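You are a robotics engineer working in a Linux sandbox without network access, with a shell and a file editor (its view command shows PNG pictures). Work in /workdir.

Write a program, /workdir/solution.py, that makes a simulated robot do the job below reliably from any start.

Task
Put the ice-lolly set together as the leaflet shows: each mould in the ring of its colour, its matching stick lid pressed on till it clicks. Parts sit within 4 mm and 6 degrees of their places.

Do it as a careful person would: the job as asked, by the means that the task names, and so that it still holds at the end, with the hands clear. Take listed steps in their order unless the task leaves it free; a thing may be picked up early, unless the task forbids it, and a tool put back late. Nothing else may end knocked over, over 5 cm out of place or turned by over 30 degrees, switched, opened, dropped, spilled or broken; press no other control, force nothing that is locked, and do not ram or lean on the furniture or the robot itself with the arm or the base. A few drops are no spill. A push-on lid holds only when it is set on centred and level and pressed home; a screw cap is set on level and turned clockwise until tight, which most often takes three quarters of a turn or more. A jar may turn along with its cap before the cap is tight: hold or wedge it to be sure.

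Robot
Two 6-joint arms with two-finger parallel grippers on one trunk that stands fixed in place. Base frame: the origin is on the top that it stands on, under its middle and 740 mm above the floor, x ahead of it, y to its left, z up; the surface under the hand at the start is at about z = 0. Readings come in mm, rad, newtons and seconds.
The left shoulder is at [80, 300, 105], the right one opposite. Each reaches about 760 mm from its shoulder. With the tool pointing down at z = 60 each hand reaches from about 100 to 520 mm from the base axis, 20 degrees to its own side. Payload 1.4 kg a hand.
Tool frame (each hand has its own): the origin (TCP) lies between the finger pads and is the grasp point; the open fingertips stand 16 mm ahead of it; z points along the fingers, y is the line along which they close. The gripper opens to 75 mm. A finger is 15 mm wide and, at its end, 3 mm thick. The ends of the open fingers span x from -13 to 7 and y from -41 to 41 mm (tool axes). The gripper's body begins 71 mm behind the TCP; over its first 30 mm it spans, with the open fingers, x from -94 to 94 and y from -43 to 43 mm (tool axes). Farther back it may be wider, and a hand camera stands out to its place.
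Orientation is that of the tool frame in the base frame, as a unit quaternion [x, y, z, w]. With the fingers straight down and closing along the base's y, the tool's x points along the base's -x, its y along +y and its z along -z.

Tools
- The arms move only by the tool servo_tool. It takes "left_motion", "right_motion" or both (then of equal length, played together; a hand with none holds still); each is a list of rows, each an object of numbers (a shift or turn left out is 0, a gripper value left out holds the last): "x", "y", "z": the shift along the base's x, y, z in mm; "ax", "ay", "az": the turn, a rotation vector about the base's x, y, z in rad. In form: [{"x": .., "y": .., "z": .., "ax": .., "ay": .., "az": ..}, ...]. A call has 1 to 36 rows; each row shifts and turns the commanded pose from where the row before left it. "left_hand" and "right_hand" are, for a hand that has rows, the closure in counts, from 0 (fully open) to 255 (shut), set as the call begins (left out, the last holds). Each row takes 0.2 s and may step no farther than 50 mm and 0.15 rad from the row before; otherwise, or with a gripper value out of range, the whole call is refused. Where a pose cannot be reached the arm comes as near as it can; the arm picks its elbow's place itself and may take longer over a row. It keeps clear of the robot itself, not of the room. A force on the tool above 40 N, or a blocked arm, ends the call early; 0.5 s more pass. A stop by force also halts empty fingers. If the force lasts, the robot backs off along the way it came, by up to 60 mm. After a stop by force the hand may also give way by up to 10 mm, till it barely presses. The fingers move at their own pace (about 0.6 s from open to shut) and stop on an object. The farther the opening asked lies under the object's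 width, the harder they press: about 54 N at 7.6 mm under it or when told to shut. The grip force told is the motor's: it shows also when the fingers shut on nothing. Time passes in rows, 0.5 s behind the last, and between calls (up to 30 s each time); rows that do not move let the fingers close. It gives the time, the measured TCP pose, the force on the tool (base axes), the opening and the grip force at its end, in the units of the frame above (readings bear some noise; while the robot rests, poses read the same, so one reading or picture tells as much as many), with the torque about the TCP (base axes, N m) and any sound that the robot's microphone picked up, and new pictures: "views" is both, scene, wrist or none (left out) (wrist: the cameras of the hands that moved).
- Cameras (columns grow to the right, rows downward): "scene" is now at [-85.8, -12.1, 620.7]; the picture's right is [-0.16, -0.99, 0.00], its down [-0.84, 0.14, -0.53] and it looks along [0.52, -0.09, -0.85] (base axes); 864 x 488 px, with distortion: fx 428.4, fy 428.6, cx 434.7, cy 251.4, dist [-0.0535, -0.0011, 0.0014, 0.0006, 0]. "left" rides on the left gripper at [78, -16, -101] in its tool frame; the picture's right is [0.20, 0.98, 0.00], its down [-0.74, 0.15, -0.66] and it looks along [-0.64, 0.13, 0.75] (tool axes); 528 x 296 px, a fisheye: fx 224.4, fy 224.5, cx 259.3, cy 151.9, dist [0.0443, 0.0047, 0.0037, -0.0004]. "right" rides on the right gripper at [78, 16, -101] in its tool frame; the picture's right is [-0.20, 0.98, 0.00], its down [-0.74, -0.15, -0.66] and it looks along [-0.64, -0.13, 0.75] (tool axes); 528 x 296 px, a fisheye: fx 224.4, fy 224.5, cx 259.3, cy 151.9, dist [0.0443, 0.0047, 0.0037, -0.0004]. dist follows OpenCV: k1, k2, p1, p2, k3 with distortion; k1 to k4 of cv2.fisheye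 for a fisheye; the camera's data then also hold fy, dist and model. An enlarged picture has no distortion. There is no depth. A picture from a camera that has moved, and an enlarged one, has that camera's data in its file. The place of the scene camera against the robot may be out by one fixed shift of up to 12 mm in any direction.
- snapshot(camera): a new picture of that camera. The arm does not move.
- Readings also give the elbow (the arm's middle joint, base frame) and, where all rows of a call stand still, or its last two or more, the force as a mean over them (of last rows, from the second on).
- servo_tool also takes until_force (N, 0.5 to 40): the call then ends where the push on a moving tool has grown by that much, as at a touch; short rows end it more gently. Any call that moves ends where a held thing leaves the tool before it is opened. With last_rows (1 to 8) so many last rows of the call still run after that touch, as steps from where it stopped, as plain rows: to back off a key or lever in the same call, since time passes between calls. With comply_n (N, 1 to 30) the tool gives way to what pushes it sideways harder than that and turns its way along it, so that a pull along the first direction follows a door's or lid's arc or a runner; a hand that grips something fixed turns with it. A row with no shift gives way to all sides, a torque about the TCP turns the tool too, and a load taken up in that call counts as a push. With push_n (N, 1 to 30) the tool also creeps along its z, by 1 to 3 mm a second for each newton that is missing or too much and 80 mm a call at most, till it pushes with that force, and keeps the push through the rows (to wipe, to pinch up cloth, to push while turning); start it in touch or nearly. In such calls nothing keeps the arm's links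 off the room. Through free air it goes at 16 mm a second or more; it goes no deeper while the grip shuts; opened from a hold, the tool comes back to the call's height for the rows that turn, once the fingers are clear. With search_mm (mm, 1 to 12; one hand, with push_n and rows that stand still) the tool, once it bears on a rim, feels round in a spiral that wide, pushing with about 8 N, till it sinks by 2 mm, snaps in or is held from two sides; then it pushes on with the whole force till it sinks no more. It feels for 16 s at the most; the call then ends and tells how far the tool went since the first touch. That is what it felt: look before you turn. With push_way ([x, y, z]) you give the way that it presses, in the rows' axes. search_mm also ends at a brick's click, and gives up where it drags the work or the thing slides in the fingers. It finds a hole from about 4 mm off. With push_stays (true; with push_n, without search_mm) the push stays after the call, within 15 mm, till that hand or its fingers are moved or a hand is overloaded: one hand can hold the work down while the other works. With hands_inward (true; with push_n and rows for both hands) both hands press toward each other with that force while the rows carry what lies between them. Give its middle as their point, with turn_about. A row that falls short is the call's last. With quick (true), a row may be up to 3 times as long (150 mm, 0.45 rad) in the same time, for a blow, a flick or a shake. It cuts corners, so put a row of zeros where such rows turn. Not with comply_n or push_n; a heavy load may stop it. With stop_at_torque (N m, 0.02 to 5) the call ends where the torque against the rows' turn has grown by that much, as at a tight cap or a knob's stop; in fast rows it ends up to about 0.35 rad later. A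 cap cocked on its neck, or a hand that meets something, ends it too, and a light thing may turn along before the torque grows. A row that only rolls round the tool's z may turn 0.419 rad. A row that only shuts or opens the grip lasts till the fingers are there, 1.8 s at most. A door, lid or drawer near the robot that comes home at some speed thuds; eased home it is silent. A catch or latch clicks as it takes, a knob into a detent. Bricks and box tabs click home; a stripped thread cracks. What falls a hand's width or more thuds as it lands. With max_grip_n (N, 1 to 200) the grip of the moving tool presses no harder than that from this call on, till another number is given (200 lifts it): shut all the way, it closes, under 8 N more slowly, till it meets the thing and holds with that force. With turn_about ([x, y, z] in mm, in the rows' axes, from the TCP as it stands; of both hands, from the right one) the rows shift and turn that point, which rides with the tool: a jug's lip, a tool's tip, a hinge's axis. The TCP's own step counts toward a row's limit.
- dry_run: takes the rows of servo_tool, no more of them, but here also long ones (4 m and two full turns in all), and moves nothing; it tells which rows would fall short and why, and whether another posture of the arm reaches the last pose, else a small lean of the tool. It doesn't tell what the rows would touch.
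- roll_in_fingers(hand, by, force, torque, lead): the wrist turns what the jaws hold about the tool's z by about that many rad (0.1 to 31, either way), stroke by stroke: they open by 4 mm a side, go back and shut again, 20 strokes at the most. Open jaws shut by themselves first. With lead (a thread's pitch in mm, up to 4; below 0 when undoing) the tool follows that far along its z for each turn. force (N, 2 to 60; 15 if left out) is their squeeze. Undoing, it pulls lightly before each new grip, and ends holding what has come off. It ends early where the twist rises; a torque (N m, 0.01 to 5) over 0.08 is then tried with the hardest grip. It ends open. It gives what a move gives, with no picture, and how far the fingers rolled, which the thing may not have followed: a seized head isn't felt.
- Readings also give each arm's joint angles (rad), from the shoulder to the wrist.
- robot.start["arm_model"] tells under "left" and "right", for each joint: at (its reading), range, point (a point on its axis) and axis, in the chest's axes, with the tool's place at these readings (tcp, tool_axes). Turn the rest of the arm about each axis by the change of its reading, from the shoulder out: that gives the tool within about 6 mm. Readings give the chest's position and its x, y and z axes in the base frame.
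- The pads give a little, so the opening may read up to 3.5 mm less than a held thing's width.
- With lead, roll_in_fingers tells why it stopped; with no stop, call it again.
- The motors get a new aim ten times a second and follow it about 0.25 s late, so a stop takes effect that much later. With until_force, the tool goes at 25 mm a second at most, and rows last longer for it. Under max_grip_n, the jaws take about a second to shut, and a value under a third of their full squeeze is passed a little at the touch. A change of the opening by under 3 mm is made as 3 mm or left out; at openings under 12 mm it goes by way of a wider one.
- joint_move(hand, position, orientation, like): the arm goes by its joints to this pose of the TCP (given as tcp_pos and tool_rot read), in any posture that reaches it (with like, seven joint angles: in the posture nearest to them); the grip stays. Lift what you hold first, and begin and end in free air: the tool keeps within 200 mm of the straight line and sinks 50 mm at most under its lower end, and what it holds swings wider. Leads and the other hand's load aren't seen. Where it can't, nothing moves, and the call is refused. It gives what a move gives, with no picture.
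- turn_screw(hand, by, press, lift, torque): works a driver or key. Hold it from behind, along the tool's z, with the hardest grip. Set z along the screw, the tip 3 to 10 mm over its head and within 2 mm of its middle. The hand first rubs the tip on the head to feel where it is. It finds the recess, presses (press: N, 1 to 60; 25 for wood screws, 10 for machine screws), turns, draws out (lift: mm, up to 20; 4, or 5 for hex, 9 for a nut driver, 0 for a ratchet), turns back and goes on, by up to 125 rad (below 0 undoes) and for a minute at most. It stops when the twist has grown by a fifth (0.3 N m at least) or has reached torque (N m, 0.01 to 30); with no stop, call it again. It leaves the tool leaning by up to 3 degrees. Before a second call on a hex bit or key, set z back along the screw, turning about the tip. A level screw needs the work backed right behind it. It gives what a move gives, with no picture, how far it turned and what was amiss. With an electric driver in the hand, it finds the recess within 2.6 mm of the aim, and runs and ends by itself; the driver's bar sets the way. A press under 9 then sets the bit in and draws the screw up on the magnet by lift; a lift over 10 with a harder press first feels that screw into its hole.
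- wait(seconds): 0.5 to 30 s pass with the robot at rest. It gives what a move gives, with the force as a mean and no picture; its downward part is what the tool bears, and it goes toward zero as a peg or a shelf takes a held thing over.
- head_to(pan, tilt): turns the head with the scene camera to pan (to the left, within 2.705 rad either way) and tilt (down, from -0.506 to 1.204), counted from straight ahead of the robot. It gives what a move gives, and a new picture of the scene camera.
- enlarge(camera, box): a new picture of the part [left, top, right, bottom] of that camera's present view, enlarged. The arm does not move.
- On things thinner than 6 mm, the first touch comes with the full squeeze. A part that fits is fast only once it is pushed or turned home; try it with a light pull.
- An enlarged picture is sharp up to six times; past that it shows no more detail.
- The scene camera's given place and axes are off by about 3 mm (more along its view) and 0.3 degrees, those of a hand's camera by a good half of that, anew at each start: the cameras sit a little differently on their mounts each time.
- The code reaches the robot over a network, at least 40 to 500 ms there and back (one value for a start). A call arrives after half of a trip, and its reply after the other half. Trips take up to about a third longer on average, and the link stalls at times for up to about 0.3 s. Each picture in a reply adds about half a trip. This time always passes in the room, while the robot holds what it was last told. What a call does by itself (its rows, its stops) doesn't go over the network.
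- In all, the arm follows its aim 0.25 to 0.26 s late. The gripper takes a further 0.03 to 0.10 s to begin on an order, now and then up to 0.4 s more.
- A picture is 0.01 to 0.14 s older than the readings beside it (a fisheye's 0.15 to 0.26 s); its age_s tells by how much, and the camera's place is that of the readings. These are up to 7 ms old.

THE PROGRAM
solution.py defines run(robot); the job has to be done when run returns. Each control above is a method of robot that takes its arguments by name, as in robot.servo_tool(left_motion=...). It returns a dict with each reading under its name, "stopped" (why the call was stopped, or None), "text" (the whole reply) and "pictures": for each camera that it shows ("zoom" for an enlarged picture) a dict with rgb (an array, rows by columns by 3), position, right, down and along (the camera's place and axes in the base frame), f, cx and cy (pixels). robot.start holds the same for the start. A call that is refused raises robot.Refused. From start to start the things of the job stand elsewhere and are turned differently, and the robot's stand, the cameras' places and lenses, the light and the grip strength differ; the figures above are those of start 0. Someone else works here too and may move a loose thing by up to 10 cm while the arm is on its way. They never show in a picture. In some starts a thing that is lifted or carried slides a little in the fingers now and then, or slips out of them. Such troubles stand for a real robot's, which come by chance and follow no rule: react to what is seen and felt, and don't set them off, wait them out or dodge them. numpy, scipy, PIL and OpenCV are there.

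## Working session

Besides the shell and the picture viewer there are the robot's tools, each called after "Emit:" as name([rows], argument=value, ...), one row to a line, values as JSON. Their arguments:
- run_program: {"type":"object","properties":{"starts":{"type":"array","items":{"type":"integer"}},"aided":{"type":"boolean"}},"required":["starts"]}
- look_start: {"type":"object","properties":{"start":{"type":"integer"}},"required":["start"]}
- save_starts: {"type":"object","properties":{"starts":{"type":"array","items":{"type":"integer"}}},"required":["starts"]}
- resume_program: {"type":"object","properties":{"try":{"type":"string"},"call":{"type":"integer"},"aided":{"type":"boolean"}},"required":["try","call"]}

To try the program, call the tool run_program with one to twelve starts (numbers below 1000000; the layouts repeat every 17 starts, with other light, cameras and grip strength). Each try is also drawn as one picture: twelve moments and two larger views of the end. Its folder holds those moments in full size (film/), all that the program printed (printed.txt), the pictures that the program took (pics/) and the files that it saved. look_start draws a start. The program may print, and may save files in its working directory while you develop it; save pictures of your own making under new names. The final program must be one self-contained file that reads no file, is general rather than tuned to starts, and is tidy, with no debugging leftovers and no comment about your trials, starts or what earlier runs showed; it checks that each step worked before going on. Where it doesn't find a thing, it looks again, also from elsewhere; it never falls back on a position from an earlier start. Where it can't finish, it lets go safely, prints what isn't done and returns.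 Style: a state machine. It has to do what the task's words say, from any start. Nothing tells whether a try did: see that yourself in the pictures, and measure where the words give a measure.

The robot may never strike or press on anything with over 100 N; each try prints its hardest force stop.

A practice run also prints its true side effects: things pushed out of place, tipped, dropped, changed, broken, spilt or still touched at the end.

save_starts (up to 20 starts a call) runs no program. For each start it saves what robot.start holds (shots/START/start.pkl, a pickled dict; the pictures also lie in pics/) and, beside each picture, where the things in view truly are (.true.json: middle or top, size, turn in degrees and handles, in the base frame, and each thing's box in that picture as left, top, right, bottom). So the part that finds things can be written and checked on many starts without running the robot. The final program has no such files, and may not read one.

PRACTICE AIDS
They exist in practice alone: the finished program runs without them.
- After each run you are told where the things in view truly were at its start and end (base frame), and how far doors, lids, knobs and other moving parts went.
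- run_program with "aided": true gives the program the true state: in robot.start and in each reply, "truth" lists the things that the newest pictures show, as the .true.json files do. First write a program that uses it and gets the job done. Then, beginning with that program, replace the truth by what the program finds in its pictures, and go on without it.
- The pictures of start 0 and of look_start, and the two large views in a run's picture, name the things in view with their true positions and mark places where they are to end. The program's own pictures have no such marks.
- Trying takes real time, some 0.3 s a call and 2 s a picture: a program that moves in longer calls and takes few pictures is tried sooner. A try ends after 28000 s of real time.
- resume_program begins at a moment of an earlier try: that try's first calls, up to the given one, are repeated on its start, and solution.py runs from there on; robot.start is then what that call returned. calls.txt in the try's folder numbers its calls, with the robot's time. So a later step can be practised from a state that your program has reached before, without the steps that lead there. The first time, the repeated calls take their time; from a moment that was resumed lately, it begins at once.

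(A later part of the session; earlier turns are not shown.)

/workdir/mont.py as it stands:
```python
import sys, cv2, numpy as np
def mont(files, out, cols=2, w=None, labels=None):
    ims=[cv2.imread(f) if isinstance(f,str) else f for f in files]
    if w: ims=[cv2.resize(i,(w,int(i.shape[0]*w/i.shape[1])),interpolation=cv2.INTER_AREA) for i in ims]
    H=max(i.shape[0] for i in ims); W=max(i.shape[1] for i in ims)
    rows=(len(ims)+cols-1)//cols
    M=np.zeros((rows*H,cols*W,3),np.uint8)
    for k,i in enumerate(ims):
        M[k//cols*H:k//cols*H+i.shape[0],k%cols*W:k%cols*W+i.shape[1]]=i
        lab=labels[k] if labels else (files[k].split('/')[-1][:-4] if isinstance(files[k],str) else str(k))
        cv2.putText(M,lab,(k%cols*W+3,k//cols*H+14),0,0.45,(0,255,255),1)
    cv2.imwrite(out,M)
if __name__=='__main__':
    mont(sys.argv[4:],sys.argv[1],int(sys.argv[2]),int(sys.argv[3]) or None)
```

Emit:
run_program(starts=[3], aided=true)

```text
start 3: the program ran to its end; ended at 248 s after 106 calls; force stops 0; side effects: none; picture: runs/014_start3/film.png
truly, at the start (base frame, mm): steel lolly stand middle [351.0, -1.0, 34.0], turned 169.0 degrees; white rack plate middle [204.0, -303.0, 25.0], turned -90.0 degrees; green lolly mould middle [451.0, 339.0, 51.0], turned -43.0 degrees; purple lolly mould middle [456.0, 230.0, 51.0], turned 78.0 degrees; orange lolly mould middle [419.0, 161.0, 51.0], turned -140.0 degrees; yellow lolly mould middle [189.0, 376.0, 51.0], turned 124.0 degrees; red lolly mould middle [175.0, 234.0, 51.0], turned -69.0 degrees; blue lolly mould middle [280.0, 195.0, 51.0], turned -90.0 degrees; blue stick lid middle [445.0, -156.0, 24.0], turned 114.0 degrees; yellow stick lid middle [573.0, -418.0, 24.0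], turned -109.0 degrees; red stick lid middle [404.0, -399.0, 56.0], turned -100.0 degrees; orange stick lid middle [357.0, -229.0, 56.0], turned -100.0 degrees; green stick lid middle [343.0, -308.0, 56.0], turned -100.0 degrees; purple stick lid middle [330.0, -386.0, 56.0], turned -100.0 degrees; right mould board middle [297.0, -300.0, 32.0], turned -100.0 degrees; left mould board middle [325.0, 275.0, 22.0], turned -90.0 degrees
truly, at the end (base frame, mm): steel lolly stand middle [351.0, -1.0, 34.0], turned 169.0 degrees; white rack plate middle [351.0, 0.0, 67.0], turned 169.0 degrees; green lolly mould middle [451.0, 339.0, 51.0], turned -43.0 degrees; purple lolly mould middle [456.0, 230.0, 51.0], turned 78.0 degrees; orange lolly mould middle [419.0, 161.0, 51.0], turned -140.0 degrees; yellow lolly mould middle [279.0, -32.0, 56.0], turned 93.0 degrees; red lolly mould middle [175.0, 234.0, 51.0], turned -70.0 degrees; blue lolly mould middle [280.0, 195.0, 51.0], turned -90.0 degrees; blue stick lid middle [445.0, -156.0, 24.0], turned 114.0 degrees; yellow stick lid middle [573.0, -418.0, 24.0], turned -109.0 degrees; red stick lid middle [404.0, -399.0, 56.0], turned -100.0 degrees; orange stick lid middle [357.0, -229.0, 56.0], turned -100.0 degrees; green stick lid middle [343.0, -308.0, 56.0], turned -100.0 degrees; purple stick lid middle [330.0, -386.0, 56.0], turned -100.0 degrees; left mould board middle [325.0, 275.0, 22.0], turned -90.0 degrees; right mould board middle [297.0, -300.0, 32.0], turned -100.0 degrees
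calls 106 seated 2 troubles 0 real 151s cpu 18s
```

```bash
cd /workdir && sed -n '/> choose/,$p' runs/014_start3/log.txt | cut -c1-200;  cd runs/014_start3; python3 ../../mont.py /workdir/v/a.png 4 440 fit014.jpg fit016.jpg fit01[89].jpg fit02[0-3].jpg
```

```text
> choose  call 37
  plan plate right risk 0.3 w8.0 lean 23 at [ 0.  0. 20.] to [352.6  -1.1  54. ] tilt 0 ways [array([ -0.1, -21. ,  50.8])] [array([ 0.,  0., 34.])] [array([ 0.,  0., 34.])] [array([-20.7,   4. ,  50.
> reach plate call 37
   #38 t121.0 r 4 rows {'max_grip_n': 200, 'right_hand': 180} off [-1.4  0.3  0.4] 0.7deg F [1.0, -0.4, 0.2] gap 21.7  
   #39 t129.2 r 36 rows {} off [ 1.2 -1.4 -0.2] 0.8deg F [-0.6, 0.9, -0.3] gap 21.7  
   #40 t132.1 r 11 rows {} off [-1.2 -0.6  0.1] 0.6deg F [0.6, 0.5, 1.5] gap 21.7  
  fit11 learn right doubt 7 miss 1.1 marks +9 q [-0.3 -0.5  2.3  1.4 -0.3 -2. ] err [-0.8 -0.1 -0.2  3.7 -3.   3.6] [14.6 -5.1 -5.2] [-0.1 -0.  -0. ] [ 0.5 -0.3 -0.7]
  fit12 reach plate moved [-0.8  0.   0.5] 0.9deg n=762 share=0.81 doubt [0.  0.  0.1] | vs truth [-0.4  0.4 -0.1] tilt 0.8/0
> grasp plate call 42
   #43 t135.0 r 7 rows {} off [ 1.2 -1.1 -0.1] 0.8deg F [-0.7, 1.4, 1.8] gap 21.7  
   #44 t136.1 r 2 rows {} off [ 1.1 -0.8  0.1] 0.7deg F [1.2, 0.1, 0.4] gap 21.7  
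   #45 t137.8 r 4 rows {'max_grip_n': 200, 'right_hand': 255} off [ 1.2 -0.1 -0.3] 0.8deg F [-1.1, 0.2, 0.6] gap 9.5  
   #46 t139.6 r 5 rows {} off [ 2.1 -1.1 -1.2] 0.6deg F [0.7, -0.2, -3.0] gap 9.5  
  fit13 measure_hold plate moved [-0.2 -0.6  0.2] 0.2deg n=846 share=0.85 doubt [0. 0. 0.] | vs truth [ 0.4 -0.5 -0.1] tilt 0.7/0
> carry plate call 47
   #48 t149.5 r 36 rows {} off [-4.5 -0.9 -3.6] 1.9deg F [0.6, -1.0, -1.4] gap 9.5  
   #49 t154.2 r 20 rows {} off [-1.3  1.4  0.2] 1.1deg F [-1.2, -2.0, -2.5] gap 9.5  
> seat_plate plate call 49
   #50 t155.3 r 2 rows {} off [-1.6  1.1  1.6] 1.1deg F [-0.5, -0.5, 0.2] gap 9.5  
   #51 t156.5 r 2 rows {} off [-2.1  0.3 -3.6] 1.5deg F [1.2, 1.7, -0.5] gap 9.5  
   #52 t157.6 r 2 rows {} off [-0.4  2.1 -3.4] 1.1deg F [1.3, 1.0, -0.7] gap 9.5  
   #53 t158.7 r 2 rows {} off [ 0.7  2.9 -2.9] 1.0deg F [1.4, 1.4, -0.3] gap 9.5  
  fit14 seat_plate plate moved [-1.  -1.4 -1.7] 0.7deg n=712 share=0.66 doubt [0.2 0.  0.2] | vs truth [-0.8 -0.3  1.5] tilt 0.4/1
   #55 t160.2 r 2 rows {} off [-0.6 -0.1 -2.7] 1.1deg F [0.9, 0.4, 0.1] gap 9.5  
   #56 t161.3 r 2 rows {} off [ 0.2 -0.5 -2.1] 1.0deg F [-0.9, -0.1, -1.6] gap 9.5  
   #57 t162.4 r 2 rows {} off [-0.8 -0.3 -3. ] 1.1deg F [0.0, 1.4, -0.5] gap 9.5  
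   #58 t163.5 r 2 rows {} off [ 0.2 -1.1 -3.8] 1.0deg F [1.2, 2.2, -0.2] gap 9.5  
  fit15 seat_plate plate moved [-2.  -1.2 -1.7] 0.7deg n=702 share=0.65 doubt [0.2 0.  0.2] | vs truth [-1.4 -0.5  1. ] tilt 0.3/1
   #60 t165.0 r 2 rows {} off [-0.8 -1.5 -3.9] 1.1deg F [1.1, 1.7, -0.9] gap 9.5  
   #61 t166.1 r 2 rows {} off [-0.4 -0.7 -3.2] 0.7deg F [0.4, 0.1, -1.1] gap 9.5  
  fit16 seat_plate plate moved [-1.9 -1.4 -1.7] 0.7deg n=705 share=0.66 doubt [0.2 0.  0.2] | vs truth [-0.7 -0.4  1.4] tilt 0.4/0
   #63 t168.6 r 7 rows {} off [-2.1 -2.5 -1.6] 0.9deg F [0.2, 1.6, 0.2] gap 9.5  
   #64 t169.7 r 2 rows {} off [-2.2 -2.4  0.1] 1.0deg F [-2.8, -1.8, -1.3] gap 9.5  
   #65 t170.8 r 2 rows {} off [-3.2 -1.9  0.9] 1.2deg F [-2.8, -1.7, 1.3] gap 9.5  
   #66 t171.9 r 2 rows {} off [-4.3 -2.   0.9] 1.3deg F [0.5, 0.5, 8.2] gap 9.5  
> release plate call 66
   #67 t173.8 r 4 rows {'max_grip_n': 200, 'right_hand': 180} off [-1.2  0.6  0.6] 0.7deg F [0.7, 0.2, 1.1] gap 22.4  
   #68 t175.7 r 6 rows {} off [ 2.3  1.5 -2.8] 0.9deg F [-0.3, 0.2, 0.0] gap 22.4  
> choose plate call 68
  plan yellow mould left risk 0.7 w42.0 lean 45 at [-0.  0. -7.] to [149.9 -78.7  85. ] tilt 0 ways [array([-0.2,  0.2, 40. ])] [array([ 0.,  0., 34.])] [array([ 0.,  0., 34.])] [array([ 16.6, -57.7, 
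> reach yellow mould call 68
   #69 t183.4 r 29 rows {} off [ 2.4 -0.1 -1.8] 0.8deg F [-0.1, 0.7, 0.8] gap 22.4  
   #70 t185.1 l 4 rows {'max_grip_n': 200, 'left_hand': 65} off [ 0.3 -2.6 -1.3] 0.5deg F [0.0, 1.0, 0.1] gap 55.9  
   #71 t192.8 l 35 rows {} off [0.1 0.3 1.2] 0.1deg F [0.8, 0.0, 0.7] gap 55.9  
  fit17 learn left doubt 7 miss 1.7 marks +3 q [ 1.1 -0.5  2.3  1.5  0.7  1.7] err [ 0.6 -0.1  0.2 -1.   2.8 -2.8] [-2.4  6.7 -0. ] [ 0. -0.  0.] [ 0.2 -0.3  0.1]
  fit18 reach yellow mould moved [ 1.5 -0.1 -0.7] 0.5deg n=143 share=0.71 doubt [0.2 0.1 0.1] | vs truth [ 1.9 -0.4 -1.4] tilt 1.0/0
> grasp yellow mould call 73
   #74 t195.6 l 6 rows {} off [-1.5 -0.2  1.4] 0.6deg F [0.2, 0.9, -0.4] gap 55.9  
   #75 t196.7 l 2 rows {} off [-1.8  0.3  0.4] 0.8deg F [0.5, -0.3, 1.1] gap 55.9  
   #76 t197.8 l 2 rows {} off [-1.2  0.4 -0.2] 0.7deg F [-0.7, -1.7, 0.6] gap 55.9  
   #77 t200.5 l 7 rows {'max_grip_n': 30, 'left_hand': 255} off [-0.7  0.3 -0. ] 0.5deg F [0.7, -0.5, -0.1] gap 40.7  
   #78 t202.2 l 5 rows {} off [-0.8  0.9 -2.3] 0.4deg F [-0.7, 0.0, -1.9] gap 40.7  
  fit19 measure_hold yellow mould moved [-1.7  0.8  2.1] 1.9deg n=118 share=0.59 doubt [0.3 0.1 0.1] | vs truth [ 0.2  1.2 -0.1] tilt 1.6/0
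> carry yellow mould call 79
   #80 t210.6 l 36 rows {} off [-4.5  5.6 -4.4] 2.1deg F [0.6, -1.3, -0.1] gap 40.7  
   #81 t211.9 l 3 rows {} off [-3.6  2.1 -2.2] 1.1deg F [0.1, -0.8, 0.6] gap 40.7  
> lay_down yellow mould call 81
   #82 t214.0 l 7 rows {} off [-0.4 -0.8  2.5] 0.5deg F [-0.9, -0.4, 3.6] gap 40.7  
   #83 t215.1 l 2 rows {} off [-1.7 -2.8  4.2] 1.4deg F [0.6, 0.3, 3.9] gap 40.7  
   #84 t216.2 l 2 rows {} off [-1.3 -6.1  6.2] 1.9deg F [-0.6, 2.6, 3.0] gap 40.7  
   #85 t217.3 l 2 rows {} off [-0.3 -8.7  8.3] 2.6deg F [-0.5, -1.2, 2.0] gap 40.7  
> release yellow mould call 85
   #86 t219.1 l 4 rows {'max_grip_n': 200, 'left_hand': 65} off [-1.1 -3.6  4.6] 1.2deg F [-0.5, -0.1, 1.1] gap 55.5  
   #87 t221.0 l 6 rows {} off [-1.8 -2.7  0.2] 0.6deg F [0.3, -1.3, -0.6] gap 55.5  
> choose yellow mould call 87
  plan yellow mould left risk 0.1 w42.0 lean 30 at [-0.  0. -7.] to [281.  -34.1  93. ] tilt 0 ways [array([-7.6, 26.4, 47.6])] [array([ 0.,  0., 34.])] [array([ 0.,  0., 66.])] [array([-15.4,  22.8, 
> reach yellow mould call 87
   #88 t222.6 l 4 rows {'max_grip_n': 200, 'left_hand': 65} off [-1.2 -2.4  0.8] 0.7deg F [0.0, -0.2, -0.9] gap 55.5  
   #89 t224.7 l 7 rows {} off [-0.8 -1.4  1.2] 0.7deg F [-0.4, 1.2, -0.4] gap 55.5  
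  fit20 learn left doubt 7 miss 2.9 marks +3 q [-1.4  0.1  1.8  0.8 -0.1  0. ] err [ 0.6 -0.1  0.6 -1.2  2.8 -2.8] [-1.3  7.1  0.6] [ 0.1 -0.1  0. ] [ 0.4 -0.3 -0.4]
  fit21 reach yellow mould moved [ 2.  -8.5 -1.7] 0.8deg n=109 share=0.51 doubt [0.2 0.5 0.2] | vs truth [ 1.  -7.7 -2.2] tilt 0.8/0
> grasp yellow mould call 91
   #92 t227.6 l 7 rows {} off [-1.4  2.4  1.1] 0.5deg F [-0.6, -0.2, 0.8] gap 55.5  
   #93 t228.7 l 2 rows {} off [-0.7  1.7  1.2] 0.5deg F [-0.2, 0.5, -0.2] gap 55.5  
   #94 t231.4 l 7 rows {'max_grip_n': 30, 'left_hand': 255} off [ 0.5 -0.   0.3] 0.4deg F [-0.8, 1.4, -0.4] gap 39.9  
   #95 t233.1 l 5 rows {} off [-0.1 -2.8 -0.9] 0.6deg F [0.1, -0.7, -1.5] gap 39.9  
  fit22 measure_hold yellow mould moved [-1.6  6.7  1.5] 0.5deg n=83 share=0.43 doubt [0.2 0.3 0.1] | vs truth [ 0.8 -2.8  0.6] tilt 1.0/1
> carry yellow mould call 96
   #97 t236.2 l 10 rows {} off [ 1.5 -2.7  1.5] 0.8deg F [-1.6, 0.7, -1.0] gap 39.9  
> seat_mould yellow mould call 97
  fit23 measure_hold yellow mould moved [-1.7  1.9  3. ] 0.9deg n=159 share=0.72 doubt [0.2 0.2 0.1] | vs truth [-0.6  0.9  1. ] tilt 0.7/0
  fit24 seat_mould plate moved [-1.5  0.1  1.6] 1.0deg n=386 share=0.77 doubt [0.1 0.1 0.2] | vs truth [-0.9 -1.  -0.4] tilt 1.0/0
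   #99 t238.0 l 4 rows {} off [-1.6  1.2 -1.1] 1.1deg F [1.2, -1.8, 1.5] gap 39.9  
   #100 t239.1 l 2 rows {} off [-1.6  1.2 -1.6] 1.0deg F [1.2, -1.6, 0.7] gap 39.9  
   #101 t241.2 l 7 rows {} off [ 1.9 -2.4  4. ] 1.1deg F [0.2, -1.1, 0.2] gap 39.9  
   #102 t242.3 l 2 rows {} off [ 1.9 -5.9  4.3] 1.8deg F [-0.2, 1.1, -1.1] gap 39.9  
   #103 t243.4 l 2 rows {} off [ 3.6 -8.1  5.2] 2.4deg F [-0.4, 0.3, 0.2] gap 39.9  
   #104 t244.5 l 2 rows {} off [  5.1 -10.3   5.7] 2.9deg F [1.0, -1.3, -0.1] gap 39.9  
> release yellow mould call 104
   #105 t246.3 l 4 rows {'max_grip_n': 200, 'left_hand': 65} off [ 0.8 -2.4  2.5] 0.8deg F [-1.0, 1.0, -0.8] gap 55.9  
   #106 t248.2 l 6 rows {} off [-0.1 -1.   0.3] 0.6deg F [0.6, 1.0, -1.1] gap 55.9  
```

View /workdir/v/a.png

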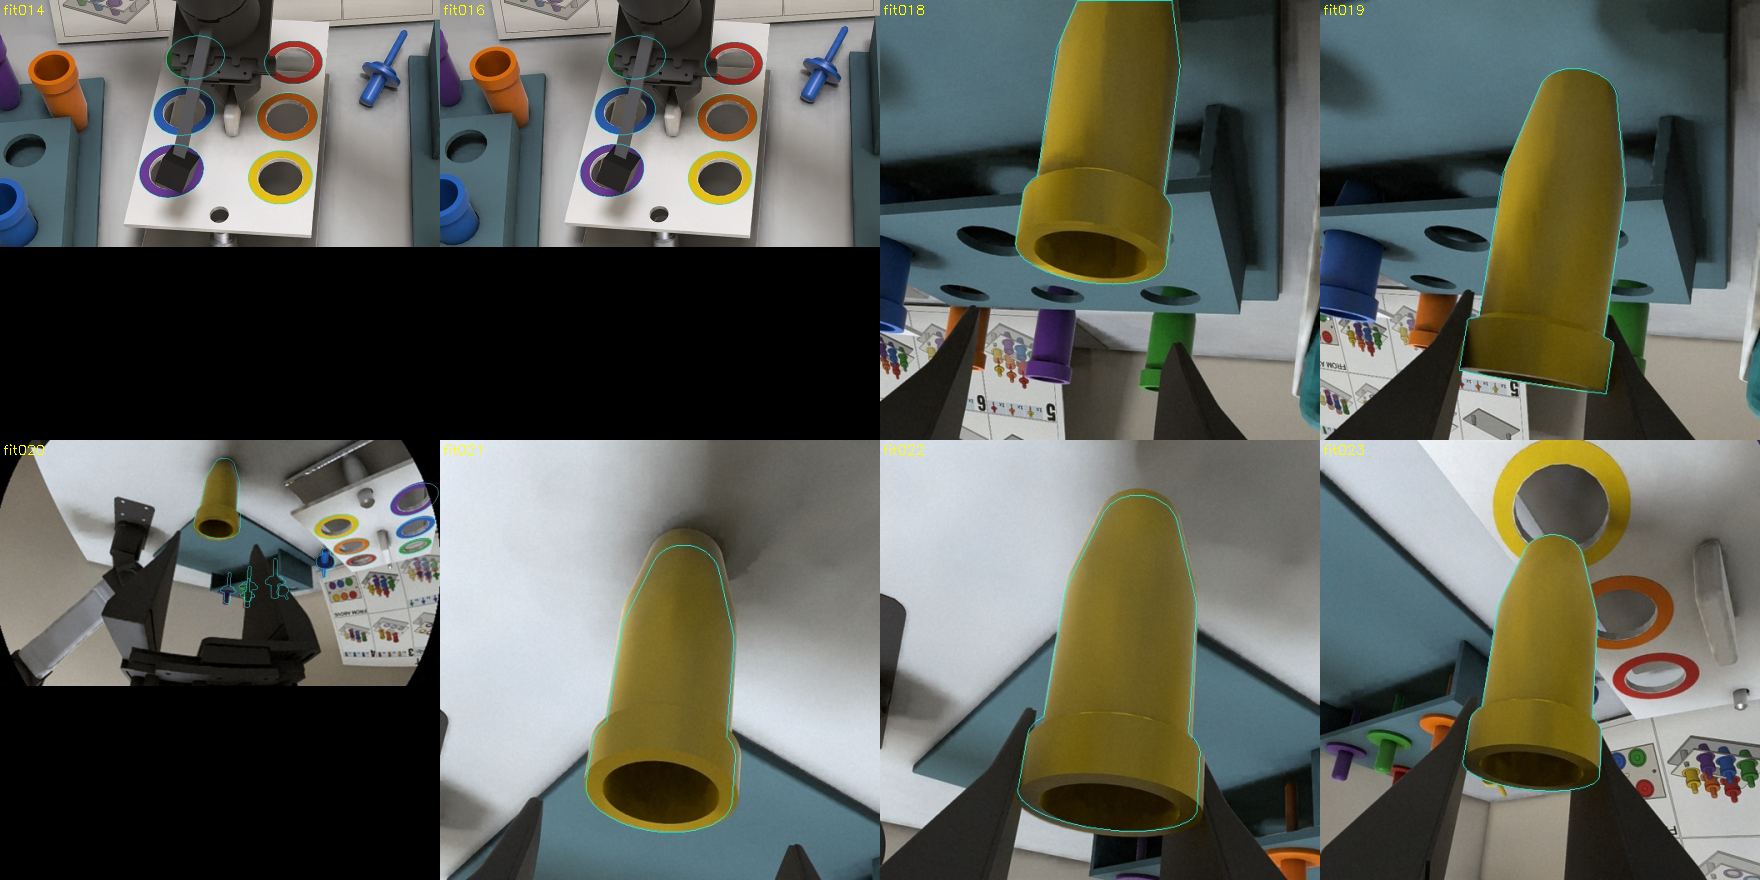

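```bash
cd /workdir && wc -l src/*.py dev.py && cat src/p1_geometry.py src/p2_shapes.py
```

```text
  166 src/p1_geometry.py
  218 src/p2_shapes.py
  260 src/p3_vision.py
  345 src/p4_finding.py
  213 src/p5_arm.py
  300 src/p6_planning.py
  273 src/p7_job.py
   75 dev.py
 1850 total
from itertools import combinations, product

import cv2
import numpy as np
from scipy.optimize import least_squares
from scipy.sparse.csgraph import dijkstra
from scipy.spatial.transform import Rotation

# ---------------------------------------------------------------------------
# Rigid transforms (4 x 4 matrices, mm and rad)
# ---------------------------------------------------------------------------

EX, EY, EZ = np.eye(3)
rad = np.radians


def unit(v):
    v = np.asarray(v, float)
    return v / (np.linalg.norm(v, axis=-1, keepdims=True) + 1e-12)


def norm(v):
    return np.linalg.norm(v, axis=-1)


def wrap(angle):
    return (angle + np.pi) % (2 * np.pi) - np.pi


def angle_between(a, b):
    return float(np.arccos(np.clip(unit(a) @ unit(b), -1, 1)))


def rotvec(matrix):
    return Rotation.from_matrix(matrix[..., :3, :3]).as_rotvec()


def pose(position=(0, 0, 0), turn=(0, 0, 0)):
    T = np.eye(4)
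    T[:3, :3] = cv2.Rodrigues(np.asarray(turn, float))[0]
    T[:3, 3] = position
    return T


def spin(axis, angle):
    """Turns about one coordinate axis (0, 1 or 2), for any array of angles."""
    angle = np.asarray(angle, float)
    T = np.tile(np.eye(4), angle.shape + (1, 1))
    i, j = (axis + 1) % 3, (axis + 2) % 3
    T[..., i, i] = T[..., j, j] = np.cos(angle)
    T[..., j, i] = np.sin(angle)
    T[..., i, j] = -np.sin(angle)
    return T


def inv(T):
    out = np.array(T, float)
    out[..., :3, :3] = np.swapaxes(T[..., :3, :3], -1, -2)
    out[..., :3, 3] = -np.einsum("...ij,...j->...i", out[..., :3, :3], T[..., :3, 3])
    return out


def apply(T, points):
    return np.asarray(points, float) @ np.swapaxes(T[..., :3, :3], -1, -2) + (
        T[..., None, :3, 3] if T.ndim > 2 else T[:3, 3])


def shifted(T, shift):
    out = np.array(T, float)
    out[..., :3, 3] += shift
    return out


def turned(T, turn, about):
    """T turned by a rotation vector about a fixed point."""
    return pose(about, turn) @ pose(-np.asarray(about, float)) @ T


def turn_from_to(a, b):
    return unit(np.cross(a, b)) * angle_between(a, b)


def flat_pose(x, y, z, yaw):
    return pose((x, y, z), (0, 0, yaw))


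def yaw_of(T):
    return float(np.arctan2(T[1, 0], T[0, 0]))


def axial_pose(origin, axis):
    """Pose of a round part: z along its axis, y level."""
    tilt, yaw = np.arccos(np.clip(unit(axis)[2], -1, 1)), np.arctan2(axis[1], axis[0])
    return shifted(spin(2, yaw) @ spin(1, tilt), origin)


def blend(A, B, shares):
    """Poses on the straight way from A to B."""
    shares = np.asarray(shares, float)[:, None]
    out = np.tile(np.eye(4), (len(shares), 1, 1))
    out[:, :3, :3] = Rotation.from_rotvec(shares * rotvec(B @ inv(A))).as_matrix() @ A[:3, :3]
    out[:, :3, 3] = A[:3, 3] + shares * (B[:3, 3] - A[:3, 3])
    return out


def apart(A, B):
    """Distance and angle between two poses."""
    return float(norm(A[:3, 3] - B[:3, 3])), float(norm(rotvec(A @ inv(B))))


# ---------------------------------------------------------------------------
# Arm kinematics. Joints are counted as for the right arm: base, shoulder,
# elbow, wrist pitch, wrist yaw (0 = straight), roll.
# ---------------------------------------------------------------------------

HANDS = ("left", "right")
ARM_BASE = {"left": np.array([60.0, 300.0, 0.0]), "right": np.array([60.0, -300.0, 0.0])}
SHOULDER = np.array([20.0, 0.0, 105.1])
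UPPER_ARM = 264.0
FOREARM = np.array([-60.0, 0.0, 245.0])
WRIST = 73.6
TOOL = np.array([44.0, 0.0, 166.7])
JOINT_LOW = np.array([-2.58, -1.535, 0.035, -1.535, -1.535, -2.059])
JOINT_HIGH = np.array([2.58, 2.059, 3.054, 1.535, 1.535, 2.059])


def joints_from_reading(hand, reading):
    mirror = 1.0 if hand == "right" else -1.0
    a = np.asarray(reading, float)
    return np.array([mirror * a[0], a[1], a[3], a[4], mirror * (a[5] - np.pi / 2), mirror * a[6]])


def link_frames(hand, q):
    """Frames at the six joints and at the TCP."""
    q = np.asarray(q, float)
    frames = [shifted(spin(2, q[..., 0]), ARM_BASE[hand])]
    steps = ((SHOULDER, 1), (UPPER_ARM * EZ, 1), (FOREARM, 1), (WRIST * EZ, 0), (0 * EZ, 2))
    for k, (offset, axis) in enumerate(steps):
        frames.append(frames[-1] @ shifted(spin(axis, q[..., k + 1]), offset))
    frames.append(frames[-1] @ pose(TOOL))
    return frames


def forward(hand, q):
    return link_frames(hand, q)[-1]


def inverse(hand, T):
    """Joint angles for tool poses, and how far (about rad) the arm is from being stretched or folded."""
    R = T[..., :3, :3]
    w = T[..., :3, 3] - R @ TOOL - ARM_BASE[hand]
    base = np.arctan2(w[..., 1], w[..., 0])
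    M = spin(2, -base)[..., :3, :3] @ R
    pitch = (np.arctan2(M[..., 0, 2], M[..., 2, 2]) + 0.5) % (2 * np.pi) - 0.5
    yaw = -np.arcsin(np.clip(M[..., 1, 2], -1, 1))
    roll = np.arctan2(M[..., 1, 0], M[..., 1, 1])
    out = np.hypot(w[..., 0], w[..., 1])
    r = out - SHOULDER[0] - WRIST * np.sin(pitch)
    z = w[..., 2] - SHOULDER[2] - WRIST * np.cos(pitch)
    span, fore = np.hypot(r, z) + 1e-9, norm(FOREARM)
    bend = np.arccos(np.clip((span ** 2 - UPPER_ARM ** 2 - fore ** 2) / (2 * UPPER_ARM * fore), -1, 1))
    shoulder = np.arctan2(r, z) - np.arctan2(fore * np.sin(bend), UPPER_ARM + fore * np.cos(bend))
    elbow = bend - np.arctan2(FOREARM[0], FOREARM[2])
    q = np.stack([base, shoulder, elbow, pitch - shoulder - elbow, yaw, roll], -1)
    stretch = np.where(bend > 0, bend - 0.3, (UPPER_ARM + fore - span) / 200 - 0.3)
    return q, np.minimum(stretch / 2, (out - 90) / 200)


# ---------------------------------------------------------------------------
# Shapes. Each tells its distance from points, its distance from rays and the
# corners of its convex pieces.
# ---------------------------------------------------------------------------

COARSE_TURNS = np.linspace(0, np.pi, 19)
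FINE_TURNS = np.linspace(-1, 1, 11) * np.pi / 22


class Round:
    """A union of convex pieces about the z axis, each a list of circles (height, radius) from the top down."""

    def __init__(self, *pieces):
        self.pieces = [np.array(piece, float) for piece in pieces]
        self.height, self.radius = np.vstack(self.pieces).T
        sizes = [len(piece) for piece in pieces]
        self.first = np.cumsum([0] + sizes[:-1])
        self.piece_of = np.repeat(np.arange(len(sizes)), sizes)
        self.solid = min(sizes) > 1

    def corners(self, T, count=32):
        a = np.linspace(0, 2 * np.pi, count, endpoint=False)
        return [apply(T, np.stack([np.outer(p[:, 1], np.cos(a)), np.outer(p[:, 1], np.sin(a)),
                                   np.outer(p[:, 0], 1 + 0 * a)], -1).reshape(-1, 3)) for p in self.pieces]

    def lowest(self, T):
        """The lowest point of the shape at a pose."""
        down = unit(T[2, 2] * T[:3, 2] - EZ) * (abs(T[2, 2]) < 0.99999)
        points = T[:3, 3] + self.height[:, None] * T[:3, 2] + self.radius[:, None] * down
        return points[points[:, 2].argmin()]

    def skin(self, spacing):
        """Points spread over the surface."""
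        points = []
        for piece in self.pieces:
            for z in np.linspace(piece[0, 0], piece[-1, 0], 2 + int((piece[0, 0] - piece[-1, 0]) / spacing)):
                r = np.interp(-z, -piece[:, 0], piece[:, 1])
                a = np.linspace(0, 2 * np.pi, 3 + int(2 * np.pi * r / spacing), endpoint=False)
                points.append(np.c_[r * np.cos(a), r * np.sin(a), z + 0 * a])
        return np.vstack(points)

    def distance(self, points):
        r, z = np.hypot(points[..., 0], points[..., 1]), points[..., 2]
        out = []
        for piece in self.pieces:
            side = r - np.interp(-z, -piece[:, 0], piece[:, 1])
            end = np.maximum(z - piece[0, 0], piece[-1, 0] - z)
            out.append(np.hypot(np.maximum(side, 0), np.maximum(end, 0)) + np.minimum(np.maximum(side, end), 0))
        return np.min(out, 0)

    def ray_gap(self, T, outline):
        """For each ray: its signed distance from the silhouette, the normal and the nearest point."""
        o, d, axis, origin = outline.origin, outline.ray, T[:3, 2], T[:3, 3]
        rows = np.arange(len(d))
        cosine = d @ axis
        sine = np.sqrt(np.maximum(1 - cosine ** 2, 1e-12))
        e1 = (axis - cosine[:, None] * d) / sine[:, None]
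        u = np.sum((o - origin) * e1, 1)
        across = o - origin - u[:, None] * e1 - np.sum((o - origin) * d, 1)[:, None] * d
        v, e2 = norm(across), unit(across)

        def gaps(turns):
            c, s = np.cos(turns), np.sin(turns)
            reach = ((sine[:, None] * c)[..., None] * self.height
                     + np.hypot(cosine[:, None] * c, s)[..., None] * self.radius)
            return (u[:, None] * c + v[:, None] * s)[..., None] - reach

        coarse = np.minimum.reduceat(gaps(COARSE_TURNS[None]), self.first, axis=2)
        piece = coarse.max(1).argmin(1)
        turns = COARSE_TURNS[coarse[rows, :, piece].argmax(1)][:, None] + FINE_TURNS
        fine = np.where((self.piece_of == piece[:, None])[:, None], gaps(turns), np.inf)
        best = fine.min(2).argmax(1)
        circle = fine[rows, best].argmin(1)
        turn = turns[rows, best][:, None]
        normal = np.cos(turn) * e1 + np.sin(turn) * e2
        on_rim = (origin + self.height[circle, None] * axis
                  + self.radius[circle, None] * unit(normal - (normal @ axis)[:, None] * axis))
        side = np.cross(axis, normal)
        slant = np.sum(d * side, 1)
        depth = (np.sum((origin - o) * side, 1) * slant + 0.02 * np.sum((on_rim - o) * d, 1)) / (slant ** 2 + 0.02)
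        return fine[rows, best, circle], normal, o + depth[:, None] * d


class Box:
    """A box between two corners, with holes (x, y, radius) along z."""

    solid = True

    def __init__(self, low, high, holes=()):
        self.low, self.high, self.holes = np.array(low, float), np.array(high, float), holes
        self.middle, self.half = (self.low + self.high) / 2, (self.high - self.low) / 2

    def corners(self, T, count=None):
        return [apply(T, list(product(*zip(self.low, self.high))))]

    def skin(self, spacing):
        points = np.array(list(product(*(np.linspace(a, b, 2 + int((b - a) / spacing))
                                         for a, b in zip(self.low, self.high)))))
        return points[self.distance(points) < 0.1]

    def distance(self, points):
        beyond = np.abs(points - self.middle) - self.half
        out = norm(np.maximum(beyond, 0)) + np.minimum(beyond.max(-1), 0)
        for x, y, radius in self.holes:
            out = np.maximum(out, radius - np.hypot(points[..., 0] - x, points[..., 1] - y))
        return out

    def ray_gap(self, T, outline):
        o, d = apply(inv(T), outline.origin) - self.middle, outline.ray @ T[:3, :3]
        rows = np.arange(len(d))
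        normals = unit(np.cross(d[:, None], np.eye(3)))
        normals *= np.sign(np.sum(normals * o[:, None], -1, keepdims=True))
        gaps = np.sum(normals * o[:, None], -1) - np.abs(normals) @ self.half
        edge = gaps.argmax(1)
        normal, flat = normals[rows, edge], d * (1 - np.eye(3)[edge])
        depth = np.sum((np.sign(normal) * self.half - o) * flat, 1) / (np.sum(flat * flat, 1) + 1e-9)
        return gaps[rows, edge], normal @ T[:3, :3].T, outline.origin + depth[:, None] * outline.ray

    def ray_hit(self, T, origin, rays):
        """How far each ray runs until it meets the box."""
        o, d = apply(inv(T), origin), rays @ T[:3, :3] + 1e-9
        a, b = (self.low - o) / d, (self.high - o) / d
        enter, leave = np.minimum(a, b).max(-1), np.maximum(a, b).min(-1)
        return np.where((enter < leave) & (enter > 0), enter, np.inf)


# ---------------------------------------------------------------------------
# The things on the table, each a list of members (colour, shape, pose).
# A mould's origin is the middle of its mouth and a lid's the middle of its
# disc's underside, so the two agree on a closed mould. The plate's origin is
# the middle of its upper face; its large hole and the stand's thick pin are at +x.
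# ---------------------------------------------------------------------------

HERE = np.eye(4)
MOULD = Round([(0, 21), (-14, 21)], [(-14, 18), (-57, 18), (-85, 11.5)])
LID = Round([(36, 4), (34.8, 6.8), (32, 8), (4, 8)], [(4, 20.5), (3, 21.5), (0, 21.5)],
            [(0, 15.5), (-6, 15.5), (-8, 13.5)], [(-8, 4), (-49, 4), (-52, 1.5)])
SHAPES = {"mould": MOULD, "lid": LID}
RINGS = {"yellow": (64, 46), "orange": (0, 46), "red": (-64, 46),
         "purple": (64, -46), "blue": (0, -46), "green": (-64, -46)}
COLOURS = tuple(RINGS)
PIN_X, PIN_TOP, PLATE_TOP, MOULD_TOP = 104.0, 68.0, 54.0, 93.0
PIN_RADII = (4.0, 7.0)
LID_HOLES = [(x, y, 15) for x in (47, 122) for y in (-80, 0, 80)]
LID_RACK_TOP = 64.0


def board_with_rack(near, far, top, holes):
    boxes = [Box((-155, -140, 0), (155, 140, 8)), Box((near, -120, top - 6), (far, 120, top), holes),
             Box((near, -120, 8), (far, -114, top)), Box((near, 114, 8), (far, 120, top))]
    return [("teal", box, HERE) for box in boxes]


MODELS = {
    "plate": [(None, Box((-118, -76, -6), (118, 76, 0), [xy + (19,) for xy in RINGS.values()]), HERE),
              (None, Box((-26, -4, 0), (26, 4, 28)), HERE)]
    + [(colour, Round([(0, 27)]), pose(xy + (0,))) for colour, xy in RINGS.items()],
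    "stand": [("steel", Box((-120, -78, 0), (120, 78, 8)), HERE)]
    + [(None, Round([(48, 11), (8, 11)], [(PIN_TOP, r), (48, r)]), pose((x, 0, 0)))
       for x, r in zip((-PIN_X, PIN_X), PIN_RADII)],
    "mould rack": board_with_rack(-80, 75, 44, [(x, y, 19) for x in (-45, 40) for y in (-80, 0, 80)]),
    "lid rack": board_with_rack(17.5, 152, LID_RACK_TOP, LID_HOLES),
    "leaflet": [(None, Box((0, -211, 0), (6, 211, 299)), spin(1, rad(30)))],
    "basket": [(None, Box((-155, -76, 0), (155, 76, 92)), HERE), (None, Box((-140, -60, 0), (140, 76, 138)), HERE)],
    "table": [(None, Box((-850, 0, -50), (0, 1220, 0)), HERE), (None, Box((0, -50, 0), (50, 1220, 900)), HERE),
              (None, Box((-1400, -50, 0), (0, 0, 900)), HERE)],
    "robot": [(None, Round([(40, 56), (0, 56)], [(560, 34), (40, 34)]), pose((7, 0, 0)))]
    + [(None, Box((-36, -101, 0), (36, 101, 4)), pose(base)) for base in ARM_BASE.values()],
}


class Thing:
    def __init__(self, kind, T, colour=None):
        self.kind, self.colour, self.T = kind, colour, T
        self.name = f"{colour} {kind}" if colour else kind
        self.shape = SHAPES.get(kind)
        self.members = [(colour, self.shape, HERE)] if self.shape else MODELS[kind]
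        self.sure = True

    def placed(self, T=None):
        T = self.T if T is None else T
        return [(colour, shape, T @ local) for colour, shape, local in self.members]

    def skin(self, spacing=9.0):
        return np.vstack([apply(local, shape.skin(spacing)) for _, shape, local in self.members if shape.solid])

    def middle(self, T=None):
        height = (self.shape.height.min() + self.shape.height.max()) / 2 if self.shape else 0.0
        return apply(self.T if T is None else T, height * EZ)


class Obstacles:
    """Solid members that spheres have to keep clear of."""

    def __init__(self, members):
        self.solids = []
        for _, shape, T in members:
            if shape.solid:
                corners = np.vstack(shape.corners(T, 12))
                self.solids.append((shape, inv(T), corners.min(0) - 1, corners.max(0) + 1))

    def clearance(self, centres, radii, enough):
        """The least gap of each set of spheres (the last but one axis), counted up to enough."""
        points = centres.reshape(-1, 3)
        radii = np.broadcast_to(radii, centres.shape[:-1]).ravel()
        gap = np.full(len(points), float(enough))
        if len(points):
            low, high = (points.T - radii - enough).copy(), (points.T + radii + enough).copy()
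            least, most = low.min(1), high.max(1)
            for shape, to_local, a, b in self.solids:
                if np.all(least < b) and np.all(most > a):
                    near = np.flatnonzero((low[2] < b[2]) & (low[1] < b[1]) & (high[1] > a[1])
                                          & (low[0] < b[0]) & (high[0] > a[0]))
                    if len(near):
                        gap[near] = np.minimum(gap[near], shape.distance(apply(to_local, points[near])) - radii[near])
        return gap.reshape(centres.shape[:-1]).min(-1)
```

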